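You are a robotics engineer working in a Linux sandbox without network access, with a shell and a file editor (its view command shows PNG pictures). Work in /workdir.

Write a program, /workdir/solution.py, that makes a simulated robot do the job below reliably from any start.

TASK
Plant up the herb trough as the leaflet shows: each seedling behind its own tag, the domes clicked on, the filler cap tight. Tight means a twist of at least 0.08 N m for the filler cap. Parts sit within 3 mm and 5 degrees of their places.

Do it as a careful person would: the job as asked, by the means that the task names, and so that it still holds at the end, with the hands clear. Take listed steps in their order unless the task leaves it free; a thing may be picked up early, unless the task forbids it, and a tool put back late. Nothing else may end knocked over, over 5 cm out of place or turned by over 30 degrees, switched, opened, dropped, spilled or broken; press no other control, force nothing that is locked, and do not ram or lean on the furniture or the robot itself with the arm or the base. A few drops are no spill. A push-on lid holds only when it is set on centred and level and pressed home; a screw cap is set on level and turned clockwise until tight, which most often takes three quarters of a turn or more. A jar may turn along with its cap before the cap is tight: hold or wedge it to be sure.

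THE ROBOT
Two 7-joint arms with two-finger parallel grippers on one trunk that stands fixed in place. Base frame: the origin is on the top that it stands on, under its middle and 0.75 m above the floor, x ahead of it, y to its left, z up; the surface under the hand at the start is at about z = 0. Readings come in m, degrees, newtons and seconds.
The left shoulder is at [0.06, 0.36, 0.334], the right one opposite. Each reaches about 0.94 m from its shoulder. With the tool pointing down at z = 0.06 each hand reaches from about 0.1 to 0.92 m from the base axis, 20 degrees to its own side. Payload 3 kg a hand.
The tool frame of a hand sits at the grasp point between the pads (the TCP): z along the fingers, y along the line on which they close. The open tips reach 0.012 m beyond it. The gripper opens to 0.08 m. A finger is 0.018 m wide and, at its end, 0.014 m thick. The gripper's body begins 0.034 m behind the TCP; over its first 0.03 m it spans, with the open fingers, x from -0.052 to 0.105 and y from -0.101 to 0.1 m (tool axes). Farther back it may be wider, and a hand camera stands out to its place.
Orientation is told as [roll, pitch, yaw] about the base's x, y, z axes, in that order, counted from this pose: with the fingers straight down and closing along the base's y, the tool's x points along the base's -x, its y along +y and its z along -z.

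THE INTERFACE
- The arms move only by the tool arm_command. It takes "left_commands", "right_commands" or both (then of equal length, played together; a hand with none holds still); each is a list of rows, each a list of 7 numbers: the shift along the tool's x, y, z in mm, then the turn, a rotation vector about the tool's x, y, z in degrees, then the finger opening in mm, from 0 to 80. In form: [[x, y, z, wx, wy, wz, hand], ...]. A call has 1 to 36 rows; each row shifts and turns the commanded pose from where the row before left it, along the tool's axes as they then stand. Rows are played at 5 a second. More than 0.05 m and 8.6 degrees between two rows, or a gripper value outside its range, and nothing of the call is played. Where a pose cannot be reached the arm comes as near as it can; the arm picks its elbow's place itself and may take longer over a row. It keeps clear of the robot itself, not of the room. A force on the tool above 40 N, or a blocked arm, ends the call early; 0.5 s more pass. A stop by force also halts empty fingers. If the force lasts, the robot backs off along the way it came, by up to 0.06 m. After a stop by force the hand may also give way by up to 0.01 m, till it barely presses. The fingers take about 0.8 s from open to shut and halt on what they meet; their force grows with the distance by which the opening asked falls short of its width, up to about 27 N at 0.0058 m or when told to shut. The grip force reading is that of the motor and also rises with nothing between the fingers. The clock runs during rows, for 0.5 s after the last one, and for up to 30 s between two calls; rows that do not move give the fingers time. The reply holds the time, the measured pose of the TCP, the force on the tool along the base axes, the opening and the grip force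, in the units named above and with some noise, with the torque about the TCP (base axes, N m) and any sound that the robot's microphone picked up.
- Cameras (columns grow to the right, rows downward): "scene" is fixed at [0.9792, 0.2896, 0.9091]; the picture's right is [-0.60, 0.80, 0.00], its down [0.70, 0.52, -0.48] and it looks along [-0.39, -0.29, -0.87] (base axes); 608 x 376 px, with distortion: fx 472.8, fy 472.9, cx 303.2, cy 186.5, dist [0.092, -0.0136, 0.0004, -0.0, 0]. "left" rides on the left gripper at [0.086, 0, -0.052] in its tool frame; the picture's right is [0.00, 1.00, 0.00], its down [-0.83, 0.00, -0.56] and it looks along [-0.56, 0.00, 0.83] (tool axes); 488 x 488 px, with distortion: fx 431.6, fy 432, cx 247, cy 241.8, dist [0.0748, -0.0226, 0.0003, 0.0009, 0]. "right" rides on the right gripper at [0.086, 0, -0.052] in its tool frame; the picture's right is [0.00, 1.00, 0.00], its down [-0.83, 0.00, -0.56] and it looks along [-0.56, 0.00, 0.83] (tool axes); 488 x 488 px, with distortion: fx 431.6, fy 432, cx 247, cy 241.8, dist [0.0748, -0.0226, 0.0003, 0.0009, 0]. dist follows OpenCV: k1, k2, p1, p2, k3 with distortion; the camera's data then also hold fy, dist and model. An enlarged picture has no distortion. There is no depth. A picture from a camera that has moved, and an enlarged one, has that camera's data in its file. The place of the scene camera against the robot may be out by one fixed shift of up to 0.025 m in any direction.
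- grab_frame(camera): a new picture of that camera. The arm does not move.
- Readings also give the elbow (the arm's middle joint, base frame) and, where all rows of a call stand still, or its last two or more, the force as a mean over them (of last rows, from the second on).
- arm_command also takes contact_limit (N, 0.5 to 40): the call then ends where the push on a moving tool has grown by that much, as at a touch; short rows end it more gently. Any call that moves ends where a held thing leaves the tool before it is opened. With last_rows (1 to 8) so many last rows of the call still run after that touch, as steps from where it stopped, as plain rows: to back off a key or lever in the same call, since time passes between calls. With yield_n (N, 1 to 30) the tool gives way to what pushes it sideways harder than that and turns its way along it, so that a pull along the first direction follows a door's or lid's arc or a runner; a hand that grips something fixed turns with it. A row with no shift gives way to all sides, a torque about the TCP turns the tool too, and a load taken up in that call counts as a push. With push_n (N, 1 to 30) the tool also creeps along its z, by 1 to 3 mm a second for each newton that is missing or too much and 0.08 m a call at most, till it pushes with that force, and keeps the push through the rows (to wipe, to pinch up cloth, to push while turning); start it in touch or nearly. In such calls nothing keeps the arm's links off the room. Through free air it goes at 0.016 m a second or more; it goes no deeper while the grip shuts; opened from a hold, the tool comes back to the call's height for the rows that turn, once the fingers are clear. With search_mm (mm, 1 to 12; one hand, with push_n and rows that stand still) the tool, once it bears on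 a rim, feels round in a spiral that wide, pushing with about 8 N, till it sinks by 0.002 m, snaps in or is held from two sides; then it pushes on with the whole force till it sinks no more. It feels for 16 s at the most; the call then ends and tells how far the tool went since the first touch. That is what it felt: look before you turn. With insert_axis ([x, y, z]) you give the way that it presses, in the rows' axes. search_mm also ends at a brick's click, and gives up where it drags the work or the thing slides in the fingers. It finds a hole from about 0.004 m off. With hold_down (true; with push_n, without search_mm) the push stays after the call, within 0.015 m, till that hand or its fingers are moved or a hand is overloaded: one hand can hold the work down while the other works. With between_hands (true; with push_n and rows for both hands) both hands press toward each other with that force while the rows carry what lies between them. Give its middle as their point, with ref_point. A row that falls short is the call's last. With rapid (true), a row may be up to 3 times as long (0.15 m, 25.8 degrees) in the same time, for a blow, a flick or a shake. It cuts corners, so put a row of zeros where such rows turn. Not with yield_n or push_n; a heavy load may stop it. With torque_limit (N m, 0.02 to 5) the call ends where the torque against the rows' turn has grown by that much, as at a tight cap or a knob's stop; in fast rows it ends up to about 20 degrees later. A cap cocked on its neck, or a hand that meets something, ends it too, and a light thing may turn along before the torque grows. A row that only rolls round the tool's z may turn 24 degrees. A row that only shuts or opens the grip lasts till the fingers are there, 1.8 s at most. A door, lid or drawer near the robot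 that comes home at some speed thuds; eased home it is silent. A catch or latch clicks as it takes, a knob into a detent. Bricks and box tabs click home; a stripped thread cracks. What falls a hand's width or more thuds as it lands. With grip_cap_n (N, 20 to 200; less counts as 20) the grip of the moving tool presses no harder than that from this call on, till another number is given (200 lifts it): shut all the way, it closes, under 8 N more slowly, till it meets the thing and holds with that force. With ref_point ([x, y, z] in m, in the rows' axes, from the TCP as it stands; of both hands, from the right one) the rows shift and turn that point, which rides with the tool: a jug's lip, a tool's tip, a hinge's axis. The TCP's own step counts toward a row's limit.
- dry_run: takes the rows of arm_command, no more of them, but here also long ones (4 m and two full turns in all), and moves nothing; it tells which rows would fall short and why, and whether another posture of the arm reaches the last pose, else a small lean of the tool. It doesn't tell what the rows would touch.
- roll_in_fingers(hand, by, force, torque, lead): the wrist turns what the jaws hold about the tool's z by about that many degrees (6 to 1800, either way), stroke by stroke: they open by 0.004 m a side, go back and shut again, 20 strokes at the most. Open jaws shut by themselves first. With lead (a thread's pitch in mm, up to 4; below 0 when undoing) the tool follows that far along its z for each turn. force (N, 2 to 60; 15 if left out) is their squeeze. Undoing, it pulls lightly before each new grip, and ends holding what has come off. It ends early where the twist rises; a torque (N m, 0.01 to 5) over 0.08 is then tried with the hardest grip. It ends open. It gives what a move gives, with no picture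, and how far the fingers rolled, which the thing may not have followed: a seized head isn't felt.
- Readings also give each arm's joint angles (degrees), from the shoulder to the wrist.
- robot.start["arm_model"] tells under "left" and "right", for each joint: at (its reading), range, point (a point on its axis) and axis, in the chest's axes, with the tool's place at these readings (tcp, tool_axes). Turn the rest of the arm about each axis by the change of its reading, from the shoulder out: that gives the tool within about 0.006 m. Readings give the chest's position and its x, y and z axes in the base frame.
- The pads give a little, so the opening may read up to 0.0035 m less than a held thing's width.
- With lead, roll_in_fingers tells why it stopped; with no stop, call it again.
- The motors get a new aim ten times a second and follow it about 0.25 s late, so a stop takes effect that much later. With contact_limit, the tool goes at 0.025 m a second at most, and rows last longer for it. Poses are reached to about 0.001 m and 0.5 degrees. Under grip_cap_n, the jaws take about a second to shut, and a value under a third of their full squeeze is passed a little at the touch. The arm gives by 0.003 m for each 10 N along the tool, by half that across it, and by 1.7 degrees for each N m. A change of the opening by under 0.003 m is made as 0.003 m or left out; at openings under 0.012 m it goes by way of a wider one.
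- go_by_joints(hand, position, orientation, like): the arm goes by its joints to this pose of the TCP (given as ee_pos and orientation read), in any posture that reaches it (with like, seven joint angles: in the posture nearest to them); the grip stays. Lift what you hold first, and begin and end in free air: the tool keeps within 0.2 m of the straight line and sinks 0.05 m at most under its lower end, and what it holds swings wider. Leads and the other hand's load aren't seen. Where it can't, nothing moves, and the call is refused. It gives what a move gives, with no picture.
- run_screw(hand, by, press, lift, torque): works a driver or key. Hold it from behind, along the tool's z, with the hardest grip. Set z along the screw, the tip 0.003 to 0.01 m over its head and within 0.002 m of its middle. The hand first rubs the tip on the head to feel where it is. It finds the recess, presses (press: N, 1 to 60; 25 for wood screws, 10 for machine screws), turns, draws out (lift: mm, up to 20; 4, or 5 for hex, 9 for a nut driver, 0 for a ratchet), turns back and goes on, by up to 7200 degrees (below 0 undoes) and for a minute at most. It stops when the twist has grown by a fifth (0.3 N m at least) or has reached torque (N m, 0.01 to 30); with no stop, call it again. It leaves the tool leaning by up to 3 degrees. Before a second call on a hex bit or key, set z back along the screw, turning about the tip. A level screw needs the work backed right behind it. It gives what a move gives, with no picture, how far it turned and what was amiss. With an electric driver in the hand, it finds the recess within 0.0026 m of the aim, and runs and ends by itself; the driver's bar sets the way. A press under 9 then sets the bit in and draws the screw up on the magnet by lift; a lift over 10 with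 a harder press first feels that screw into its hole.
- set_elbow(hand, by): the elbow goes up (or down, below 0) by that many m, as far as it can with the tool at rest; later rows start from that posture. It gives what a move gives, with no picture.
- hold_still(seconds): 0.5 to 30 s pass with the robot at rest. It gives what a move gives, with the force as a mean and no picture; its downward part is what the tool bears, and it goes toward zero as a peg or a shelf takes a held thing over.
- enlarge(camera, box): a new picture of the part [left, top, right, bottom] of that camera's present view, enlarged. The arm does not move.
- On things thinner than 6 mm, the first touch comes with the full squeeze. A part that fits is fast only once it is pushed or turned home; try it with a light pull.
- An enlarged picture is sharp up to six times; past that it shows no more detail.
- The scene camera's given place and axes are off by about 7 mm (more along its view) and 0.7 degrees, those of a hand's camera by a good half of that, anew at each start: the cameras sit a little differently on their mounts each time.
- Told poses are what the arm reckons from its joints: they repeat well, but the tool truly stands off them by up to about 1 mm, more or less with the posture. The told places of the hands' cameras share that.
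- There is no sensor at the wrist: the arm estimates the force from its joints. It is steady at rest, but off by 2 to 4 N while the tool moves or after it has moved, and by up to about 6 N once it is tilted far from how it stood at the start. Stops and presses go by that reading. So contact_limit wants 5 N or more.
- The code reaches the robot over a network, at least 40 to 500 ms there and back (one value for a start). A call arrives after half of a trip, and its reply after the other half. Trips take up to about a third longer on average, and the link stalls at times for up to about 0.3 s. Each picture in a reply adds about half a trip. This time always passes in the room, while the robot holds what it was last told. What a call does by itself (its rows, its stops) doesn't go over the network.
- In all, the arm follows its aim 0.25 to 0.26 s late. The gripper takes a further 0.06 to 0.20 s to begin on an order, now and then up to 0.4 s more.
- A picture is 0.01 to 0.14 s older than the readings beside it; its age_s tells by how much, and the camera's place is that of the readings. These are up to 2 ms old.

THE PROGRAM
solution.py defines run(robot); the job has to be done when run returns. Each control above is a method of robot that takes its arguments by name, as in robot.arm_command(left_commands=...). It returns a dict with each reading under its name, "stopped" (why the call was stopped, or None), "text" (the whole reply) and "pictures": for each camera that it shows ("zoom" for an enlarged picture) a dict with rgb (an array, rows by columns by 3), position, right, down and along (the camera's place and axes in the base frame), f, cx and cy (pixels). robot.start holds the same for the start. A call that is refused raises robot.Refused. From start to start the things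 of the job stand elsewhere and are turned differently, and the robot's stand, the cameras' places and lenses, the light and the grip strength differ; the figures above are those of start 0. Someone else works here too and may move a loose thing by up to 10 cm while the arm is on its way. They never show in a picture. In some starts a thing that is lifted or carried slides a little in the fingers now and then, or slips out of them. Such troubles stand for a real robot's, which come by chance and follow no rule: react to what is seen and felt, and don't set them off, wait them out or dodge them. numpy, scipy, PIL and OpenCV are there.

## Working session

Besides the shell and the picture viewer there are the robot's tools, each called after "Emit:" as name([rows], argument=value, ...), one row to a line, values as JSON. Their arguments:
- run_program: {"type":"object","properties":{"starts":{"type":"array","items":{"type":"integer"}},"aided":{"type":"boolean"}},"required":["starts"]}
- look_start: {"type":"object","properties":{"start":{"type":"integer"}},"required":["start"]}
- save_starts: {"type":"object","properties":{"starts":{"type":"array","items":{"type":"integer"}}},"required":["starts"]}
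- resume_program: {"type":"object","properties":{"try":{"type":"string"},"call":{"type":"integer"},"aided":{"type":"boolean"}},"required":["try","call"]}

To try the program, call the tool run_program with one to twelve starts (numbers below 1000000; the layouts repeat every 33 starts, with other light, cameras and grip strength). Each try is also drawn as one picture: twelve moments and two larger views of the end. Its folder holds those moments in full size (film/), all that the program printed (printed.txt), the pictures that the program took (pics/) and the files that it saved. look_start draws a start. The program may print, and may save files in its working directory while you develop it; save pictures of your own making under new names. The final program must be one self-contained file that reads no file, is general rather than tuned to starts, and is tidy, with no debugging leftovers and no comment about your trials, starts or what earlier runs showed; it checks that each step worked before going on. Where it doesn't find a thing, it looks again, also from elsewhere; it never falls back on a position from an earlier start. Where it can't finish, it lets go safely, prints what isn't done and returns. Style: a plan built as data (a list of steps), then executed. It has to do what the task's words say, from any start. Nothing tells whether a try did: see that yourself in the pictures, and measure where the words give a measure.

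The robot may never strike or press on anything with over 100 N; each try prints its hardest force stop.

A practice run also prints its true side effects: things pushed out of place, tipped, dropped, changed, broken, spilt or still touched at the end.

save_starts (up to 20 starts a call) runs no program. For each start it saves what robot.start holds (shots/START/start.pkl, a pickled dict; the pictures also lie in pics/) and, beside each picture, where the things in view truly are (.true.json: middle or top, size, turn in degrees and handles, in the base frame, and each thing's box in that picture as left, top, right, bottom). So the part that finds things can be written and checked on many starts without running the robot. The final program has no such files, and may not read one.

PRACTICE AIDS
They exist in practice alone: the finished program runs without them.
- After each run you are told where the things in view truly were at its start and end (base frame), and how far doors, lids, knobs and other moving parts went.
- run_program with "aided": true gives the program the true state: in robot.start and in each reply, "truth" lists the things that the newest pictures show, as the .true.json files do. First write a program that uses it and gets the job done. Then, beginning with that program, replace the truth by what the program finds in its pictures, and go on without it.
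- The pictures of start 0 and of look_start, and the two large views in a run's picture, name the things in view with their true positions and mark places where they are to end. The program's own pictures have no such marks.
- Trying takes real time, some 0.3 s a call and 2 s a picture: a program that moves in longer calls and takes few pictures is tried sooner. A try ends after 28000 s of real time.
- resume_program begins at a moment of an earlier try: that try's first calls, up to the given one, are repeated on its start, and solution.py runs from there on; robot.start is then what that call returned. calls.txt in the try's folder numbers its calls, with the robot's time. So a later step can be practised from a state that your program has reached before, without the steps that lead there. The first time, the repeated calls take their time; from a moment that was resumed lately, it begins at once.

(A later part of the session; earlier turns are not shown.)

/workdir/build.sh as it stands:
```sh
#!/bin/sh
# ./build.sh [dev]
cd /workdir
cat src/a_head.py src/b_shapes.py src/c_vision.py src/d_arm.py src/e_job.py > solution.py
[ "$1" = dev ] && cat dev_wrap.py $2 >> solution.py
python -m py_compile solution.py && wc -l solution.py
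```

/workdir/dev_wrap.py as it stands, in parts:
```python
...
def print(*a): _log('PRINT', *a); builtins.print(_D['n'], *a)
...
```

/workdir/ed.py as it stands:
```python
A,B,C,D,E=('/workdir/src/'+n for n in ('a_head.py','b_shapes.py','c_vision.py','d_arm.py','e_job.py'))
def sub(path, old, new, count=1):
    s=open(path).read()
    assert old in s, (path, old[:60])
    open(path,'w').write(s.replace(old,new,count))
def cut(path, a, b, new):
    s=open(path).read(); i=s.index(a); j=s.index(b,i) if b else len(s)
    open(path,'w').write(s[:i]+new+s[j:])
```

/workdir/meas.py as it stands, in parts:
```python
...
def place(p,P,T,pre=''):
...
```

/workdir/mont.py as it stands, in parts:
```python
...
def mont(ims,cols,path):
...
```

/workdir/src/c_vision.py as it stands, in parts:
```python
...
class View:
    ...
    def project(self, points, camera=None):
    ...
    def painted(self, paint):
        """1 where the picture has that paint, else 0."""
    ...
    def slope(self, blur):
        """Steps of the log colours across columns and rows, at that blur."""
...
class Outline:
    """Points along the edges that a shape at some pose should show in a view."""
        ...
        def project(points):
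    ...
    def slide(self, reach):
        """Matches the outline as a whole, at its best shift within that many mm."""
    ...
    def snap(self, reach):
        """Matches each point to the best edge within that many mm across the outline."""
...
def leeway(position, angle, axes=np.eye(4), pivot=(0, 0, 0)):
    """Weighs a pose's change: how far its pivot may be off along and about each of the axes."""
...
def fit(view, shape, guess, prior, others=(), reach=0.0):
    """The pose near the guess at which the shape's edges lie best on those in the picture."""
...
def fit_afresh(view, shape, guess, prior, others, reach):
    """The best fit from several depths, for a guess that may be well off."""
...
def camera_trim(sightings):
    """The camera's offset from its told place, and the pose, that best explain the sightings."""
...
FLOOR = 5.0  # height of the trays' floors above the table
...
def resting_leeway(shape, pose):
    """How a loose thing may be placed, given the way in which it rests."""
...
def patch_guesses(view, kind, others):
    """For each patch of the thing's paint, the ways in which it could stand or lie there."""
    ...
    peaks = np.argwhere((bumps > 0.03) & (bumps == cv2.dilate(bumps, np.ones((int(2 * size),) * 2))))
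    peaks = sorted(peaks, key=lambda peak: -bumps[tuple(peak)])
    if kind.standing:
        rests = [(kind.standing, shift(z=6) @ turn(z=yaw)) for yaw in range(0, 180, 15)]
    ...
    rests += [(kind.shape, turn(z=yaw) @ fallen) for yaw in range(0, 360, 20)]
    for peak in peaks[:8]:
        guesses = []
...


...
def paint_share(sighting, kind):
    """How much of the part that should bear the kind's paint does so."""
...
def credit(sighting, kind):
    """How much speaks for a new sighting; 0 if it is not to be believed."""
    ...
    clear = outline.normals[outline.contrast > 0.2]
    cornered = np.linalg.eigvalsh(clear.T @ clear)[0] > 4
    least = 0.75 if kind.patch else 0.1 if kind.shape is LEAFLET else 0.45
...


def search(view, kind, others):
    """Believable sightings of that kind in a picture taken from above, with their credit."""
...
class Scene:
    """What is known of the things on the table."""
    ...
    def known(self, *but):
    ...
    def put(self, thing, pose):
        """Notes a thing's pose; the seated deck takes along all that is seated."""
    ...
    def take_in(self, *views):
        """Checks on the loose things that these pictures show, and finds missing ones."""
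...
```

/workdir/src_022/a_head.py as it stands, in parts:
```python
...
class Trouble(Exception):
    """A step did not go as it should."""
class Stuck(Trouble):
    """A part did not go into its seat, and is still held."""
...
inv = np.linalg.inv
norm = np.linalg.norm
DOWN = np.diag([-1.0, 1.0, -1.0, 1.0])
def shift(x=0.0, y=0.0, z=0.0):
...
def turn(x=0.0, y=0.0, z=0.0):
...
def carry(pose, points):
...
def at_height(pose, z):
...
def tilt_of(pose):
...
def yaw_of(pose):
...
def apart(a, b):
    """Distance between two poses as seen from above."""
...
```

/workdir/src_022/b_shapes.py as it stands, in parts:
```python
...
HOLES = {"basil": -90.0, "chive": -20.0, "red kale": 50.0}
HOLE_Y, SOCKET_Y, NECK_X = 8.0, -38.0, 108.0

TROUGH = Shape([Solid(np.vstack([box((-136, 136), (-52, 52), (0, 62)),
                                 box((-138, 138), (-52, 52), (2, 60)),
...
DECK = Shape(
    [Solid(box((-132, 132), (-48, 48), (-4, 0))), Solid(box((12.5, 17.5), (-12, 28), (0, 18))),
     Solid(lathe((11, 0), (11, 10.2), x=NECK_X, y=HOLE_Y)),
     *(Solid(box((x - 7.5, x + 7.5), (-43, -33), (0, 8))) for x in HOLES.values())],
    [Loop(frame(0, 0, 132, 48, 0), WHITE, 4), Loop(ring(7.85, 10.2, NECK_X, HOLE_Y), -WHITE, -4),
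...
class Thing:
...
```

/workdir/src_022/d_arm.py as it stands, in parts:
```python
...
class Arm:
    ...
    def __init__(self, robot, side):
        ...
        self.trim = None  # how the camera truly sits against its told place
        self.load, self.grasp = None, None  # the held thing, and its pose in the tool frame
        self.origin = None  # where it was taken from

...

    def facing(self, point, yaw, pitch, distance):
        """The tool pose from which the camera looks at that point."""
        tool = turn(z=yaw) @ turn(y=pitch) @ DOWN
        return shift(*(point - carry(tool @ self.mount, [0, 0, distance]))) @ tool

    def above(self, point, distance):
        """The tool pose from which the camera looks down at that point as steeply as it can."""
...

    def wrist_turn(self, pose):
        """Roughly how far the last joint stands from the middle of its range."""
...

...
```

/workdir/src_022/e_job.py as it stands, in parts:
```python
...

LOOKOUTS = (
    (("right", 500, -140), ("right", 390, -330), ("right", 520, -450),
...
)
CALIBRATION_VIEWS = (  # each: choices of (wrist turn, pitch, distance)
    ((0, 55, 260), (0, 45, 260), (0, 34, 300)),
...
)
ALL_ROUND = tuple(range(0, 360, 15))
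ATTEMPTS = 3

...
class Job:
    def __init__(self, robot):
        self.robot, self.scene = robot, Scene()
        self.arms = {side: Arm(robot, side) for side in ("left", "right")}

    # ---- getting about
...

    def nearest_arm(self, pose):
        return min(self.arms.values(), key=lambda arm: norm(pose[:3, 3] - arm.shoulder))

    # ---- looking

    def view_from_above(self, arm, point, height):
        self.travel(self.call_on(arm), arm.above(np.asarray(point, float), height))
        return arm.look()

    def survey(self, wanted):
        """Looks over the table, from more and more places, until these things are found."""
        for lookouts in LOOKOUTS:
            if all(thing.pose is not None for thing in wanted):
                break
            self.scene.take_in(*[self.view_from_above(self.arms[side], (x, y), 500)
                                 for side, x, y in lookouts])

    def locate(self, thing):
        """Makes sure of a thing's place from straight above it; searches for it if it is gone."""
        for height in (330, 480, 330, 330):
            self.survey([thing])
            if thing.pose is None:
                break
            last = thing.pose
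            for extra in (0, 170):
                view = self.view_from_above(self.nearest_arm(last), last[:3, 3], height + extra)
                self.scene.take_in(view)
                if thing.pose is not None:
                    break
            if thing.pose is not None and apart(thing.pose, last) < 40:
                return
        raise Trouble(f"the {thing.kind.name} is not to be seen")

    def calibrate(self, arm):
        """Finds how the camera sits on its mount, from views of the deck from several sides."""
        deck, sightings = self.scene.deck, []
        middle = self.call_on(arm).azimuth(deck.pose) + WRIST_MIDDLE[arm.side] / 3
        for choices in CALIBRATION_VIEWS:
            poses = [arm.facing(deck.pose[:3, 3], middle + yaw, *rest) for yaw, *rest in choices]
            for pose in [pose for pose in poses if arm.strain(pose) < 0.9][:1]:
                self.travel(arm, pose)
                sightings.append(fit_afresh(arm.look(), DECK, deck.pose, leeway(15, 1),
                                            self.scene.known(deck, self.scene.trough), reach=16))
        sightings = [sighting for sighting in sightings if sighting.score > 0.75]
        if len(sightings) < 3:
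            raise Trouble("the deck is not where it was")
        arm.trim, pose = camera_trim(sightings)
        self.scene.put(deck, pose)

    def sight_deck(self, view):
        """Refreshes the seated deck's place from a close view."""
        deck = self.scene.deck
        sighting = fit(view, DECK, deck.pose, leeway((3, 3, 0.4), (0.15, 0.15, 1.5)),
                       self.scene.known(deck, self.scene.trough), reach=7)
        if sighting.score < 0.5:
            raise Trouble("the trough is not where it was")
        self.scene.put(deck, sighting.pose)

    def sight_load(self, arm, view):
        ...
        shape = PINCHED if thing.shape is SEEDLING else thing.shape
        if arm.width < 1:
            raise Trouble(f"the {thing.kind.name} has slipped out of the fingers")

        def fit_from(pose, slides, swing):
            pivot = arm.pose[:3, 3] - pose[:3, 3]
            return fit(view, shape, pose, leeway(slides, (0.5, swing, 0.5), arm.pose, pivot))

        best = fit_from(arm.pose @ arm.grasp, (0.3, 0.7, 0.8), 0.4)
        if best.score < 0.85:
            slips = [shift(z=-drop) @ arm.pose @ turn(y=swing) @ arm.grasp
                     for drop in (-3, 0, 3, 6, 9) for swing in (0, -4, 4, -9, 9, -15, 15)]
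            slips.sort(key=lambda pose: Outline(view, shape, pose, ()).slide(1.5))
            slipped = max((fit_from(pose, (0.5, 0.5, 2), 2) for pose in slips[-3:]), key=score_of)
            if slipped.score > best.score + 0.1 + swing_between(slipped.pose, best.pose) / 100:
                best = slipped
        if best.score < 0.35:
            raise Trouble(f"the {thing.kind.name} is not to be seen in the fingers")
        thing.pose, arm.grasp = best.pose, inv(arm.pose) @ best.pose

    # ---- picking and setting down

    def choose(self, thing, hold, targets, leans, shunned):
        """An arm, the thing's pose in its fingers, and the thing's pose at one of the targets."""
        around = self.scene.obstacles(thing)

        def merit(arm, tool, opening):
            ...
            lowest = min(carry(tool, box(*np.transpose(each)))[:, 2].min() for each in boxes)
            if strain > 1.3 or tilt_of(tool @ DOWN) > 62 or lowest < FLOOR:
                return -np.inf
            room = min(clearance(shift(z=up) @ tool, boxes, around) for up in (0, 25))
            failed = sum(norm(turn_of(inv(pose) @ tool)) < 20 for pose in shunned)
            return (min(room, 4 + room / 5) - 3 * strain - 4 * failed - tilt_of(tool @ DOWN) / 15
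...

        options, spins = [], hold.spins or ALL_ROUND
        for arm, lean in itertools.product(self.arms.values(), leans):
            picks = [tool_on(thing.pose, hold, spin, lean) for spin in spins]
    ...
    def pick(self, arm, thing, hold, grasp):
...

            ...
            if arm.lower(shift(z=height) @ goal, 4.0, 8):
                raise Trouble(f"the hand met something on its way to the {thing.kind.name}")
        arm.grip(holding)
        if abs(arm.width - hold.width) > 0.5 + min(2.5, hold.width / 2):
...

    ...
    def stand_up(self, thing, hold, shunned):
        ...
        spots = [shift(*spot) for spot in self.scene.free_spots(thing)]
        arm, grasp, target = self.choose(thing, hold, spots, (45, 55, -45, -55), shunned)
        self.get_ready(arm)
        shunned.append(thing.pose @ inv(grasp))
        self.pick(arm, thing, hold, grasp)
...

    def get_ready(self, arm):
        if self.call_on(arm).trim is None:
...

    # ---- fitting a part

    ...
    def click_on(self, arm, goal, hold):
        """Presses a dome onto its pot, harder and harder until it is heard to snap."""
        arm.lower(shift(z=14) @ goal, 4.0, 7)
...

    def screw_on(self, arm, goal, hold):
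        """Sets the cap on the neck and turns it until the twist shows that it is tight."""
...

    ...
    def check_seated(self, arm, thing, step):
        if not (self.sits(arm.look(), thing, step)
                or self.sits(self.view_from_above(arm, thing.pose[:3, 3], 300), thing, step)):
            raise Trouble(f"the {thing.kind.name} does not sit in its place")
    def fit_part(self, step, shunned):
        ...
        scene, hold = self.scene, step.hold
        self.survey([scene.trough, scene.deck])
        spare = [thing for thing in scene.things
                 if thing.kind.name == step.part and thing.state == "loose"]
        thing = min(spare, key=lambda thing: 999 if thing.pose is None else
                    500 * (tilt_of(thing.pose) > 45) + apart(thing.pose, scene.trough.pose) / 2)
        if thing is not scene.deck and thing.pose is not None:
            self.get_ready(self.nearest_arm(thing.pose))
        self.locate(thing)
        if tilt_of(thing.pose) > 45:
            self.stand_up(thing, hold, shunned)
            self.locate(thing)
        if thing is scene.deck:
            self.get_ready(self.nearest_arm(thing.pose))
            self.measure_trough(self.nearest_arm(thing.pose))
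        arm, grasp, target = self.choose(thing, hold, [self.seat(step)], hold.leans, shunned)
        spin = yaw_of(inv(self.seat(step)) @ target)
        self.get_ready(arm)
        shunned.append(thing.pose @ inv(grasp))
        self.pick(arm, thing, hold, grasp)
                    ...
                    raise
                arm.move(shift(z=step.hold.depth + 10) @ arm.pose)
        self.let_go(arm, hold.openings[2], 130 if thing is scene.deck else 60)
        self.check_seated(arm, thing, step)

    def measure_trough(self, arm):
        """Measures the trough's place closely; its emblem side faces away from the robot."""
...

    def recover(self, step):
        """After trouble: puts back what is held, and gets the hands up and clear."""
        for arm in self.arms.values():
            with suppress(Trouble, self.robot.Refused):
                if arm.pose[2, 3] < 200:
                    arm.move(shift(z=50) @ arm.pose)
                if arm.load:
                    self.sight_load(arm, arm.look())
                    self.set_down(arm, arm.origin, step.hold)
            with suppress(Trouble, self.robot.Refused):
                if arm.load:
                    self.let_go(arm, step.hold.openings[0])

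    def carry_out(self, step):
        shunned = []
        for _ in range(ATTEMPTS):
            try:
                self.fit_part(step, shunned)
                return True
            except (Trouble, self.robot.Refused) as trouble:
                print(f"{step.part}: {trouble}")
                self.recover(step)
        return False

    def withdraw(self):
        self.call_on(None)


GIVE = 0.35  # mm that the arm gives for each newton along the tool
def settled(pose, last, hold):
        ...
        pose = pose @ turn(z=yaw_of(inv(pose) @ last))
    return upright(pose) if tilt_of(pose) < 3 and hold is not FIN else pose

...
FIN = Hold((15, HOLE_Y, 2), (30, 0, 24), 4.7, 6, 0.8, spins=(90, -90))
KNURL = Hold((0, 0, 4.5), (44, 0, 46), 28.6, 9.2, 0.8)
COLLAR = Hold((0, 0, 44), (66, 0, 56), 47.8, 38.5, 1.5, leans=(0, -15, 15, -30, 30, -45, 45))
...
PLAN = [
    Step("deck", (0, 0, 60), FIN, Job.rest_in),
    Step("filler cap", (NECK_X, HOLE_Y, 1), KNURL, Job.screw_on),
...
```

View /workdir/runs/022_start2/film.png

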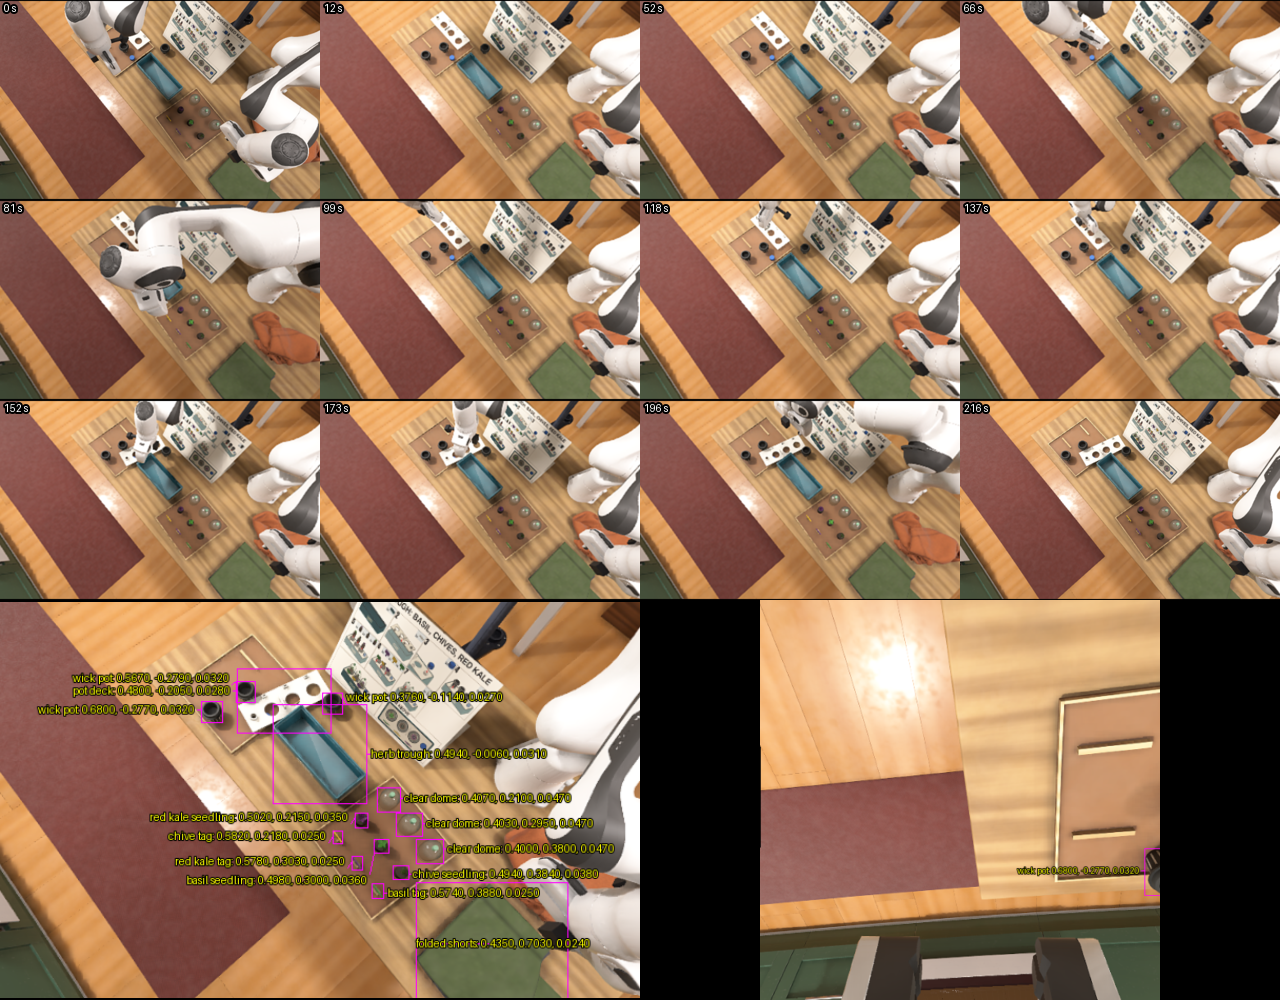

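```bash
cd /workdir && python - <<'E'
from ed import *
cut(D,'    def above(self, point, distance):','    def wrist_turn','''    def wrist(self, pose):
        """Where the wrist's middle joint is."""
        axis, homeward = pose[:3, 2], (self.shoulder - pose[:3, 3]) * (1, 1, 0)
        aside = homeward - (homeward @ axis) * axis
        return carry(pose, [0, 0, -207]) + 88 * aside / norm(aside)

''')
sub(D,'''        self.load, self.grasp = None, None  # the held thing, and its pose in the tool frame
''','''        self.load, self.grasp = None, None  # the held thing, and its pose in the tool frame
''')
cut(E,'CALIBRATION_VIEWS = (','ALL_ROUND','''CALIBRATION_VIEWS = ((0, 55, 260), (75, 0, 230), (-75, 0, 230), (0, 20, 340))  # yaw, pitch, distance
SLANTS = (0, -10, 10, -20, 20, -30, 30, -40, -55)
''')
sub(E,'ATTEMPTS = 3','ATTEMPTS = 4')
cut(E,'    def nearest_arm(self, pose):','    def survey(self','''    def nearest_arm(self, pose):
        """The nearest arm with an empty hand."""
        return min(self.arms.values(),
                   key=lambda arm: (bool(arm.load), norm(pose[:3, 3] - arm.shoulder)))

    # ---- looking

    def view_from(self, arm, poses):
        """Takes a picture from the first of these poses that is clear and well within reach."""
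        obstacles = self.scene.obstacles()
        pose = min(poses, key=lambda pose: (clearance(pose, hand_boxes(80), obstacles) < 25,
                                            max(arm.strain(pose), 0.82)))
        self.travel(self.call_on(arm), pose)
        return arm.look()

    def view_from_above(self, arm, point, height):
        ground = shift(*point[:2])
        return self.view_from(arm, [
            arm.facing(ground, arm.azimuth(ground), tilt_of(arm.mount) + slant, height + extra)
            for extra in (0, 60, 120) for slant in SLANTS[:-1]])

''')
sub(D,'''    def facing(self, point, yaw, pitch, distance):
        """The tool pose from which the camera looks at that point."""
        tool = turn(z=yaw) @ turn(y=pitch) @ DOWN
        return shift(*(point - carry(tool @ self.mount, [0, 0, distance]))) @ tool''','''    def facing(self, place, yaw, pitch, distance):
        """The tool pose from which the camera looks at that place."""
        tool = turn(z=yaw) @ turn(y=pitch) @ DOWN
        return shift(*(place[:3, 3] - carry(tool @ self.mount, [0, 0, distance]))) @ tool''')
cut(E,'    def locate(self, thing):','    def sight_deck','''    def locate(self, thing):
        """Makes sure of a thing's place from straight above it; searches for it if it is gone."""
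        for _ in range(3):
            self.survey([thing])
            last = thing.pose
            if last is None:
                break
            for height in (310 + thing.shape.radius / 2, 500):
                view = self.view_from_above(self.nearest_arm(last), last[:3, 3], height)
                if thing in self.scene.take_in(view):
                    break
            else:
                thing.pose = None
            if thing.pose is not None and apart(thing.pose, last) < 30:
                return
        raise Trouble(f"the {thing.kind.name} is not to be seen")

    def locate_trough(self):
        """Makes sure of the trough's place; the side with the emblem faces away from the robot."""
        scene = self.scene
        self.locate(scene.trough)
        pose = shift(*scene.trough.pose[:2, 3]) @ turn(z=yaw_of(scene.trough.pose) % 180)
        if scene.deck.state == "seated":
            scene.put(scene.deck, pose @ shift(z=DECK_LEVEL))
        scene.trough.pose = pose

    def calibrate(self, arm):
        """Finds how the camera sits on its mount, from views of the deck from several sides."""
        deck, sightings = self.scene.deck, []
        for yaw, pitch, distance in CALIBRATION_VIEWS:
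            view = self.view_from(arm, [
                arm.facing(deck.pose, arm.azimuth(deck.pose) + share * (yaw + WRIST_MIDDLE[arm.side] / 3),
                           max(pitch + slant, -15), distance)
                for slant in SLANTS for share in (1, 0.7, 0.4)])
            sightings.append(fit_afresh(view, DECK, deck.pose, leeway(15, 1),
                                        self.scene.known(deck, self.scene.trough), reach=16))
        sightings = [sighting for sighting in sightings if sighting.score > 0.7]
        if len(sightings) < 3:
            raise Trouble("the deck is not where it was")
        arm.trim, pose = camera_trim(sightings)
        self.scene.put(deck, pose)

''')
sub(E,'''            raise Trouble("the trough is not where it was")
        self.scene.put(deck, sighting.pose)''','''            raise Stuck("the trough is not where it was")
        self.scene.put(deck, sighting.pose)''')
cut(E,'''        if arm.width < 1:
            raise Trouble(f"the {thing.kind.name} has slipped''','    # ---- picking','''
        def fit_from(pose, slides, swing):
            pivot = arm.pose[:3, 3] - pose[:3, 3]
            return fit(view, shape, pose, leeway(slides, (0.5, swing, 0.5), arm.pose, pivot))

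        best = fit_from(arm.pose @ arm.grasp, (0.3, 0.7, 0.8), 0.4)
        if best.score < 0.85:
            swings = (0,) if thing.kind.standing else (0, -4, 4, -9, 9, -15, 15)
            slips = [shift(z=-drop) @ arm.pose @ turn(y=swing) @ arm.grasp
                     for drop in (-3, 0, 3, 6, 9) for swing in swings]
            slips.sort(key=lambda pose: Outline(view, shape, pose, ()).slide(1.5))
            slipped = max((fit_from(pose, (0.5, 0.5, 2), 0.4 + max(swings) / 10) for pose in slips[-3:]),
                          key=score_of)
            if slipped.score > best.score + 0.1 + swing_between(slipped.pose, best.pose) / 100:
                best = slipped
        if arm.width < 1 or (shape is PINCHED and best.score < 0.35):
            thing.pose, thing.state, arm.load = None, "loose", None
            raise Trouble(f"the {thing.kind.name} has slipped out of the fingers")
        if best.score > 0.35:
            thing.pose, arm.grasp = best.pose, inv(arm.pose) @ best.pose

''')
sub(E,'''            if strain > 1.3 or tilt_of(tool @ DOWN) > 62 or lowest < FLOOR:
                return -np.inf
            room = min(clearance(shift(z=up) @ tool, boxes, around) for up in (0, 25))
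''','''            if strain > 1.3 or tilt_of(tool @ DOWN) > 78 or lowest < FLOOR or arm.wrist(tool)[2] < 110:
                return -np.inf
            room = min(clearance(shift(z=up) @ tool, boxes, around) for up in (0, 25, 55))
            if room < 0 or norm(around - arm.wrist(tool), axis=1).min() < 70:
                return -np.inf
''')
sub(E,'''        for arm, lean in itertools.product(self.arms.values(), leans):''','''        arms = [arm for arm in self.arms.values() if arm.trim is not None]
        for arm, lean in itertools.product(arms, leans):''')
sub(E,'''                raise Trouble(f"the hand met something on its way to the {thing.kind.name}")
''','''                if arm.pose[2, 3] > goal[2, 3] + 4:
                    raise Trouble(f"the hand met something on its way to the {thing.kind.name}")
                arm.move(shift(z=1) @ arm.pose)
''')
sub(E,'''(45, 55, -45, -55), shunned)
        self.get_ready(arm)
''','''(45, 55, 65, 75, -45, -55, -65, -75),
                                         shunned)
''')
cut(E,'    def get_ready(self, arm):','    # ---- fitting a part','')
cut(E,'        """Presses a dome onto its pot,','    def screw_on','''        """Presses a dome onto its pot, giving way sideways, until it is heard to snap."""
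        arm.lower(shift(z=14) @ goal, 4.0, 7)
        self.expect_at(arm, goal, 18.0)
        for press in (lambda: arm.lower(shift(z=-3) @ goal, 1.0, 6),
                      lambda: arm.play([arm.pose] * 8, push_n=30, yield_n=2),
                      lambda: arm.lower(shift(z=-25) @ arm.pose, 1.0, 34)):
            press()
            if "snap" in arm.text:
                arm.play(arm.route([shift(z=GIVE * max(arm.force[2], 0.0)) @ arm.pose], 2.0))
                return
            self.expect_at(arm, goal, 7.0)
        raise Stuck("the dome did not snap on")

''')
cut(E,'''        self.survey([scene.trough, scene.deck])
''','''        arm, grasp, target = self.choose(thing, hold, [self.seat''','''        spare = [thing for thing in scene.things
                 if thing.kind.name == step.part and thing.state == "loose"]
        thing = min(spare, key=lambda thing: 999 if thing.pose is None else
                    500 * (tilt_of(thing.pose) > 45) + apart(thing.pose, scene.deck.pose) / 2)
        if thing is scene.deck:
            self.locate(thing)
        for arm in self.arms.values():
            if arm.trim is None and (thing is not scene.deck or arm is self.nearest_arm(thing.pose)):
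                self.calibrate(arm)
        if thing is scene.deck:
            self.locate_trough()
        else:
            self.locate(thing)
        if tilt_of(thing.pose) > 45:
            self.stand_up(thing, hold, shunned)
            self.locate(thing)
''')
sub(E,'''        self.get_ready(arm)
''','')
sub(E,'''                arm.move(shift(z=step.hold.depth + 10) @ arm.pose)
''','''                arm.move(shift(z=step.hold.depth + 10) @ arm.pose)
                if "trough" in str(trouble):
                    self.locate_trough()
                    self.call_on(arm)
''')
cut(E,'    def measure_trough(self, arm):','    def withdraw','''    def recover(self, step):
        """After trouble: gets the hands up and clear, and puts back what is held."""
        for arm in self.arms.values():
            with suppress(*self.troubles):
                if arm.pose[2, 3] < 200:
                    arm.move(shift(z=50) @ arm.pose)
            with suppress(Trouble):
                if arm.load:
                    self.sight_load(arm, arm.look())
            if arm.load:
                self.set_down(arm, arm.origin, step.hold)

    def carry_out(self, step):
        shunned = []
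        for attempt in range(ATTEMPTS):
            try:
                if attempt:
                    self.recover(step)
                    self.locate_trough()
                self.fit_part(step, shunned)
                return True
            except self.troubles as trouble:
                print(f"{step.part}: {trouble}")
        with suppress(*self.troubles):
            self.recover(step)
        return False

''')
sub(E,'''        self.robot, self.scene = robot, Scene()
''','''        self.robot, self.scene = robot, Scene()
        self.troubles = (Trouble, robot.Refused)
''')
sub(E,'Step("deck", (0, 0, 60)','Step("deck", (0, 0, DECK_LEVEL)')
sub(B,'HOLE_Y, SOCKET_Y, NECK_X = 8.0, -38.0, 108.0\n','HOLE_Y, SOCKET_Y, NECK_X = 8.0, -38.0, 108.0\nDECK_LEVEL = 60.0\n')
sub(E,'(44, 0, 46)','(39, 0, 46)')
sub(E,'if tilt_of(pose) < 3 and hold is not FIN','if tilt_of(pose) < 5 and hold is not FIN')
E
./build.sh dev; grep -n "missing\|scene" runs/022_start2/log.txt | head -30 | cut -c1-120; python mv.py 22 2:1-30
```

```text
1494 solution.py
9:  scene trough [499.7   2.4   7.1] y96.7 l[-0. -0.]
10:  scene deck [ 482.3 -357.8   24.9] y-83.2 l[ 0.2 -2.3]
11:  scene leaflet [191.8 -30.   -0. ] y97.4 l[ 1.8 -0.4]
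12:  scene filler cap [ 563.9 -192.3    7.1] y-2.9 l[ 0.2 -0.8]
13:  scene pot [ 376.2 -123.4    3.6] y1.6 l[ 0.7 -0.4]
14:  scene pot [ 576.8 -262.6   10.5] y-2.1 l[ 0.2 -1.1]
15:  scene dome [403.4 217.8   2.9] y-1.7 l[1.4 0.6]
16:  scene dome [395.9 299.7   2.3] y7.5 l[0.5 1.5]
17:  scene dome [394.4 384.6   3.1] y-1.3 l[0.2 0.3]
18:  scene basil seedling [493.  303.1   7.1] y-4.5 l[0.3 0.5]
19:  scene chive seedling [490.  388.1   5.6] y1.5 l[0.2 0.1]
20:  scene red kale seedling [496.4 218.5   7. ] y-2.3 l[0.3 0.6]
21:  scene chive tag [580.1 222.9   6. ] y92.0 l[-0.1 -0.2]
22:  scene red kale tag [574.7 305.9   6. ] y92.2 l[ 0.  -1.7]
23:  missing ['pot', 'basil tag']
30:  scene pot [ 687.  -271.7   11. ] y0.8 l[-0.  -0.7]
31:  missing ['basil tag']
39:  scene red kale tag None
40:  missing ['basil tag', 'red kale tag']
45:  missing ['basil tag', 'red kale tag']
123:  scene trough [494.3  -5.8   0. ] y97.1 l[-0.  0.]
124:  scene deck [ 475.3 -139.3  137.2] y35.3 l[-0.  -0.5]
125:  missing ['basil tag', 'red kale tag']
149:  missing ['basil tag', 'red kale tag']
```

View /workdir/v/a.png

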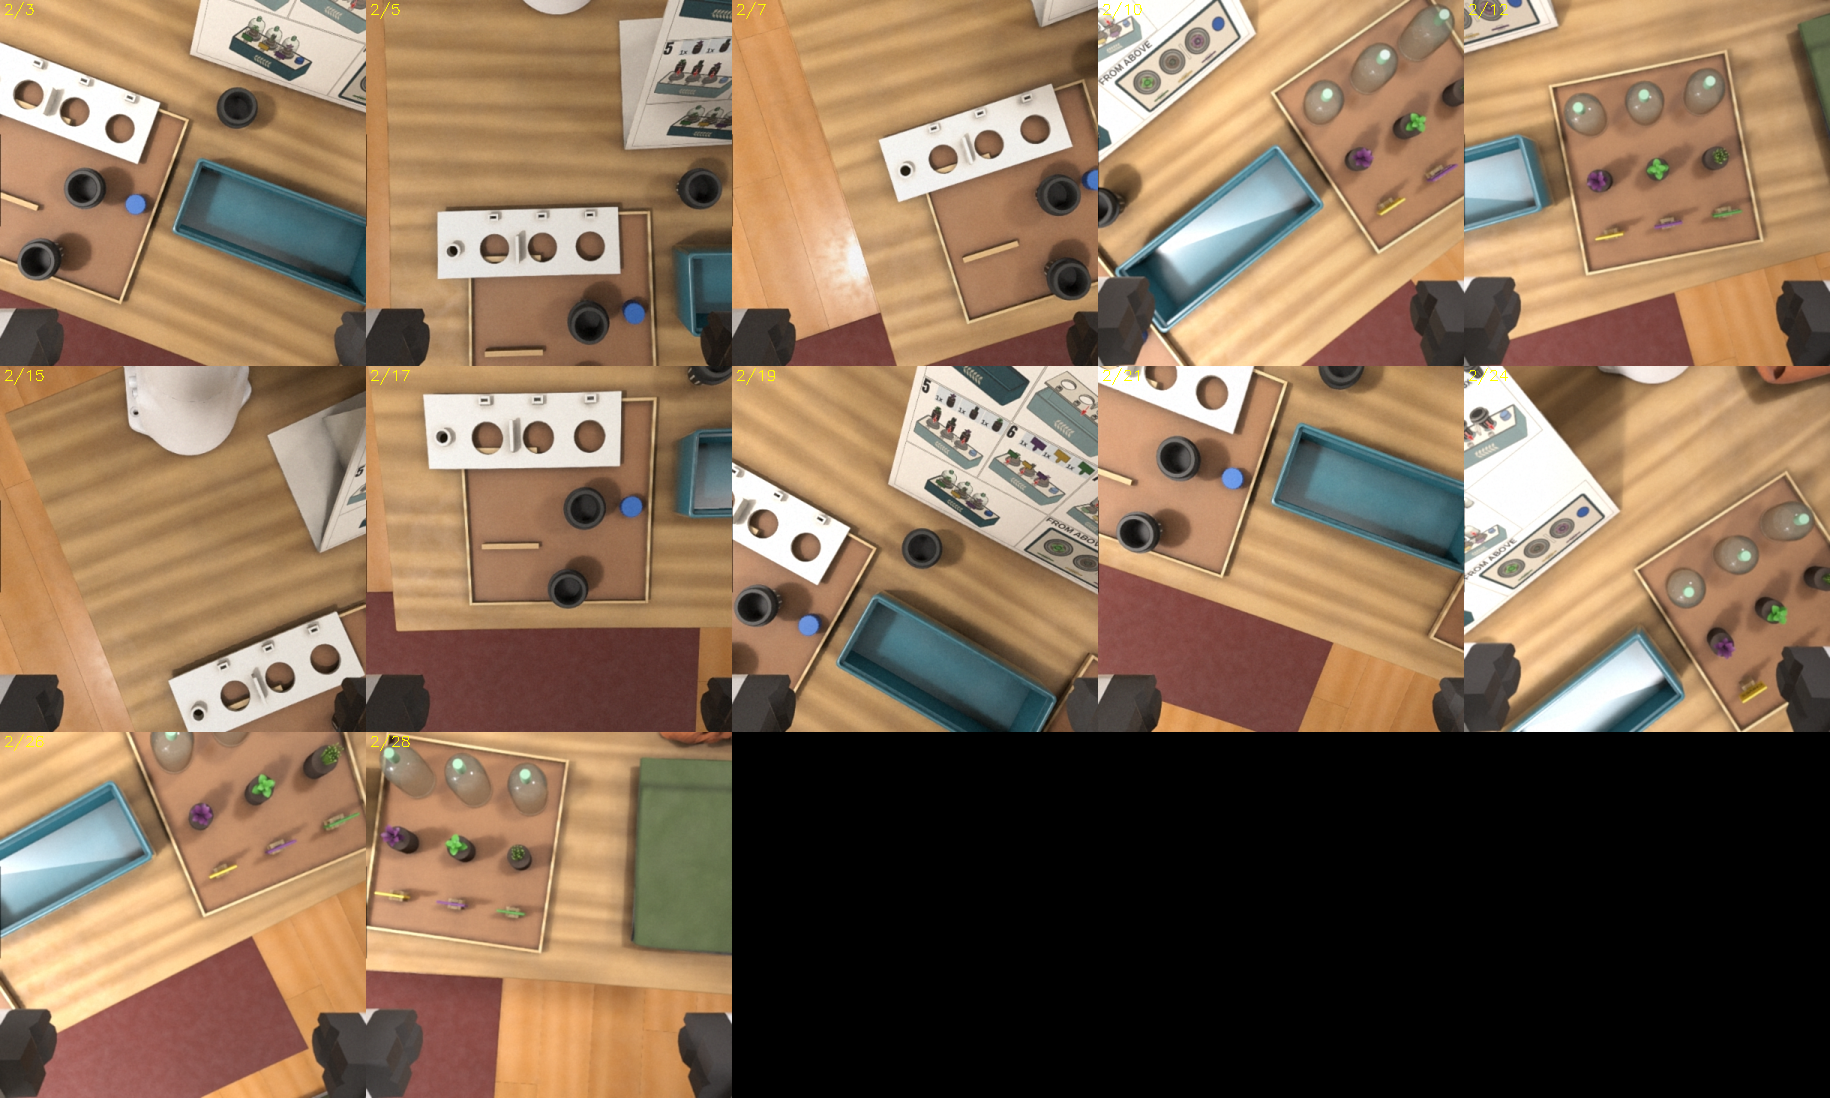

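```bash
cd /workdir && cat > t14.py <<'E'
from t_lib import *
import sys,collections
res=collections.defaultdict(list)
for s in (0,2,4,8,9,13,21,22):
    pics,fits=R(22,s)
    for n,e in pics.items():
        if e['side']!='left' or e['pose'][2,3]<200: continue
        v=V(e)
        for t in e['truth']:
            if 'tag' in t['name'] and t['centre'][2]<.04:
                P=true_pose(t);k=KINDS[t['name']]
                if Outline(v,k.standing,P,()).seen<.99: continue
                c=carry(P,[0,0,30]);ray=c-v.eye;ang=abs(np.degrees(np.arcsin(ray@P[:3,1]/norm(ray))))
                f=[x for x in search(v,k,()) if apart(x[2].pose,P)<14 and x[2].shape is k.standing]
                key=(norm(ray)>400,int(min(ang,24)//6))
                res[key].append(bool(f))
                if not f:
                    sg=fit_afresh(v,k.standing,P,resting_leeway(k.standing,P),(),14)
                    print(s,n,t['name'],int(norm(ray)),int(ang),'score %.2f paint %.2f'%(sg.score,paint_share(sg,k)),round(credit(sg,k),2))
for k in sorted(res): print(k,sum(res[k]),len(res[k]))
E
time python t14.py
```

```text
2 12 basil tag 478 8 score 0.91 paint 0.63 0.0
2 26 basil tag 502 5 score 1.00 paint 0.70 0.0
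2 26 red kale tag 474 5 score 1.00 paint 0.71 0.0
2 28 basil tag 466 1 score 1.00 paint 0.57 0.0
2 28 chive tag 517 1 score 0.95 paint 0.07 0.0
2 28 red kale tag 485 1 score 1.00 paint 0.61 0.0
9 12 red kale tag 472 11 score 0.98 paint 0.73 0.0
9 26 chive tag 465 9 score 1.00 paint 0.69 1.64
9 26 red kale tag 480 9 score 1.00 paint 0.71 0.0
9 28 basil tag 466 2 score 1.00 paint 0.75 0.0
9 28 chive tag 513 2 score 1.00 paint 0.12 0.0
9 28 red kale tag 482 2 score 0.92 paint 0.67 0.0
13 12 basil tag 500 16 score 0.99 paint 0.50 1.54
13 26 basil tag 469 13 score 0.72 paint 0.61 1.33
13 26 chive tag 502 12 score 1.00 paint 0.50 0.0
(np.False_, 0) 18 18
(np.False_, 1) 9 9
(np.False_, 2) 30 30
(np.True_, 0) 1 9
(np.True_, 1) 4 8
(np.True_, 2) 20 23
(np.True_, 3) 7 7
real	0m44.941s
user	0m44.039s
sys	0m0.295s
```

```bash
cd /workdir && python - <<'E'
from ed import *
sub(C,'clear.T @ clear)[0] > 4','clear.T @ clear)[0] > (1.5 if kind.standing else 4)')
E
cat > t15.py <<'E'
"""all searches on all high views vs truth: misses and false finds"""
from t_lib import *
import sys,collections
from multiprocessing import Pool
def job(a):
    run,s=a;pics,fits=R(run,s);out=[];tot=0
    for n,e in pics.items():
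        if e['pose'][2,3]<330 or n>30: continue
        v=V(e);oth=[Thing(None,SH(sn),p) for k,sn,p,st in pics[min(m for m in pics if m>12)]['things'][:3] if p is not None]
        for k in KINDS.values():
            if not k.standing: continue
            tr=[t for t in e['truth'] if kind_of(t['name'])==k.name]
            f=search(v,k,oth)
            for x in f:
                c=carry(x[2].pose,k.shape.middle)
                if not any(norm(c-np.array(t['centre'])*1000)<18 for t in tr): out.append(f'FALSE {s}/{n} {k.name} {x[0]:.2f} {c} t{tilt_of(x[2].pose):.0f}')
            for t in tr:
                if Outline(v,k.standing,true_pose(t),()).seen>.99:
                    tot+=1
                    if not any(norm(carry(x[2].pose,k.shape.middle)-np.array(t['centre'])*1000)<18 for x in f): out.append(f'miss {s}/{n} {k.name}')
    return out+[f'{s} total {tot}']
for o in Pool(2).map(job,[(22,s) for s in (0,2,4,8,9,13,21,22)]): print('; '.join(o))
E
time python t15.py
```

```text
0 total 5
miss 2/28 chive tag; 2 total 11
4 total 5
8 total 3
miss 9/28 basil tag; 9 total 9
miss 13/12 basil tag; miss 13/26 basil tag; 13 total 9
21 total 5
22 total 4
real	0m19.965s
user	0m36.562s
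sys	0m0.398s
```

```bash
cd /workdir && python - <<'E'
from t_lib import *
pics,fits=R(22,13);ims=[]
for n in (12,26):
    e=pics[n];v=V(e);k=KINDS['basil tag']
    im=v.picture['rgb'].copy();m=v.painted('lime');im[m>0]=(255,0,255)
    for g in patch_guesses(v,k,()): cv2.circle(im,tuple(v.project(carry(g[0][1],[[0,0,32]]))[0].astype(int)),8,(255,255,0))
    ims+=[v.picture['rgb'],im]
mont(ims,4,'v/a.png')
E
```

```text
(no output)
```

View /workdir/v/a.png

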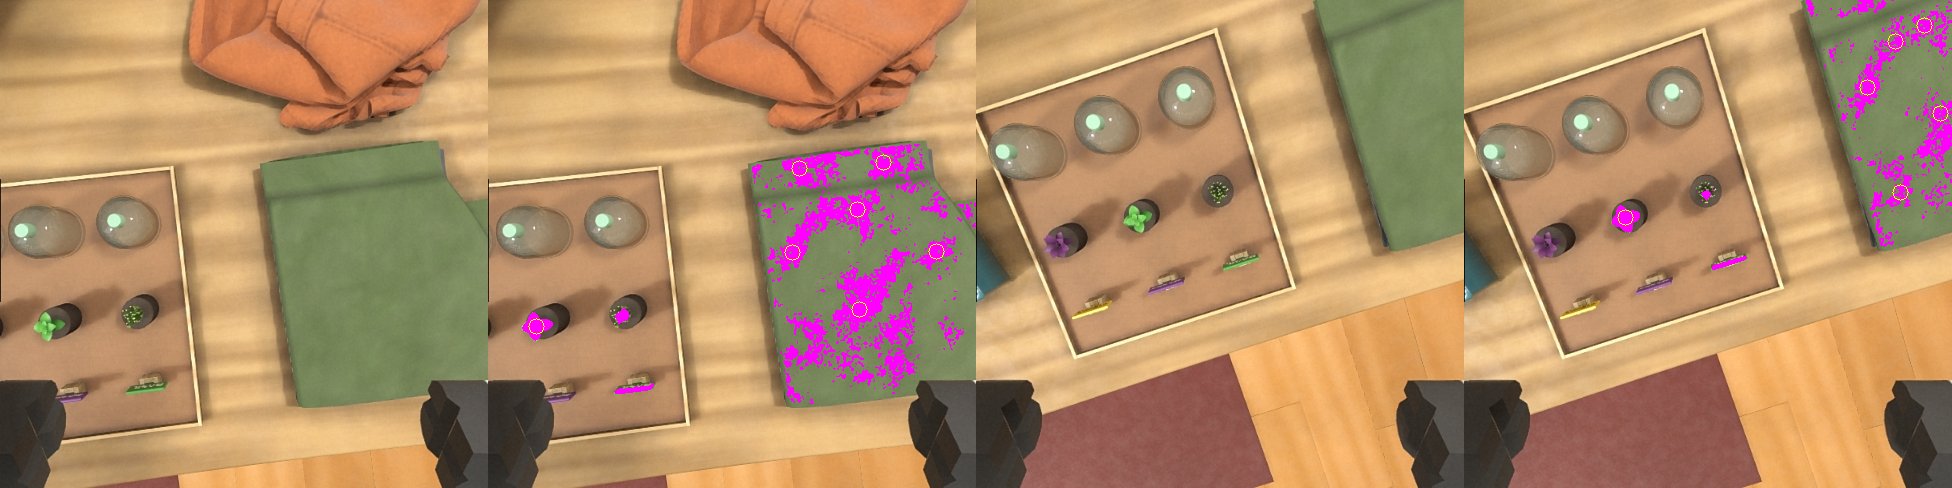

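```bash
cd /workdir && python - <<'E'
from ed import *
sub(C,'''    peaks = sorted(peaks, key=lambda peak: -bumps[tuple(peak)])
''','''    edges = cv2.GaussianBlur(np.hypot(*view.slope(2)).max(axis=2), (0, 0), size)
    peaks = sorted(map(tuple, peaks), key=lambda peak: -bumps[peak] * edges[peak] ** 2)
''')
sub(C,'peaks[:8]','peaks[:10]')
cut(E,'LOOKOUTS = (','CALIBRATION_VIEWS','''LOOKOUTS = (  # rounds of the survey: the camera's distance and slant, and the places to look at
    (500, 0, ((500, -140), (390, -330), (520, -450), (470, 110), (510, 290))),
    (500, 0, ((270, -420), (640, -300), (380, -130), (620, -80))),
    (400, -20, ((590, 120), (590, 300), (420, 200), (560, 440))),
    (400, -20, ((520, -620), (550, -400), (550, -200), (550, -10))),
    (500, 0, ((300, 100), (300, 350), (660, 200), (660, -500))),
)
''')
cut(E,'    def view_from_above','    def locate(self','''    def view_from_above(self, place, distance, slant=0):
        arm, ground = self.nearest_arm(place), at_height(place, 0)
        return self.view_from(arm, [
            arm.facing(ground, arm.azimuth(ground), tilt_of(arm.mount) + slant + more, distance + extra)
            for extra in (0, 60, 120) for more in SLANTS if slant + more >= -40])

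    def survey(self, wanted):
        """Looks over the table, from more and more places, until these things are found."""
        for distance, slant, places in LOOKOUTS:
            if any(thing.pose is None for thing in wanted):
                self.scene.take_in(*[self.view_from_above(shift(*place), distance, slant)
                                     for place in places])

''')
sub(E,'''            for height in (310 + thing.shape.radius / 2, 500):
                view = self.view_from_above(self.nearest_arm(last), last[:3, 3], height)
                if thing in self.scene.take_in(view):
''','''            for distance, slant in ((310 + thing.shape.radius / 2, 0), (420, -20), (500, 0)):
                if thing in self.scene.take_in(self.view_from_above(last, distance, slant)):
''')
sub(E,'self.view_from_above(arm, thing.pose[:3, 3], 300)','self.view_from_above(thing.pose, 300)')
E
time python t15.py; ./build.sh dev
```

```text
0 total 5
miss 2/28 chive tag; 2 total 11
4 total 5
8 total 3
9 total 9
13 total 9
21 total 5
22 total 4
1494 solution.py
real	0m20.886s
user	0m40.024s
sys	0m0.388s
```

```bash
cd /workdir && python - <<'E'
from ed import *
cut(E,'''        """The nearest arm with an empty hand."""''','    # ---- looking','''        """The nearest arm; one with an empty hand and a calibrated camera is preferred."""
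        return min(self.arms.values(), key=lambda arm: (
            bool(arm.load), norm(pose[:3, 3] - arm.shoulder) + 200 * (arm.trim is None)))

''')
E
./build.sh dev
```

```text
1494 solution.py
```

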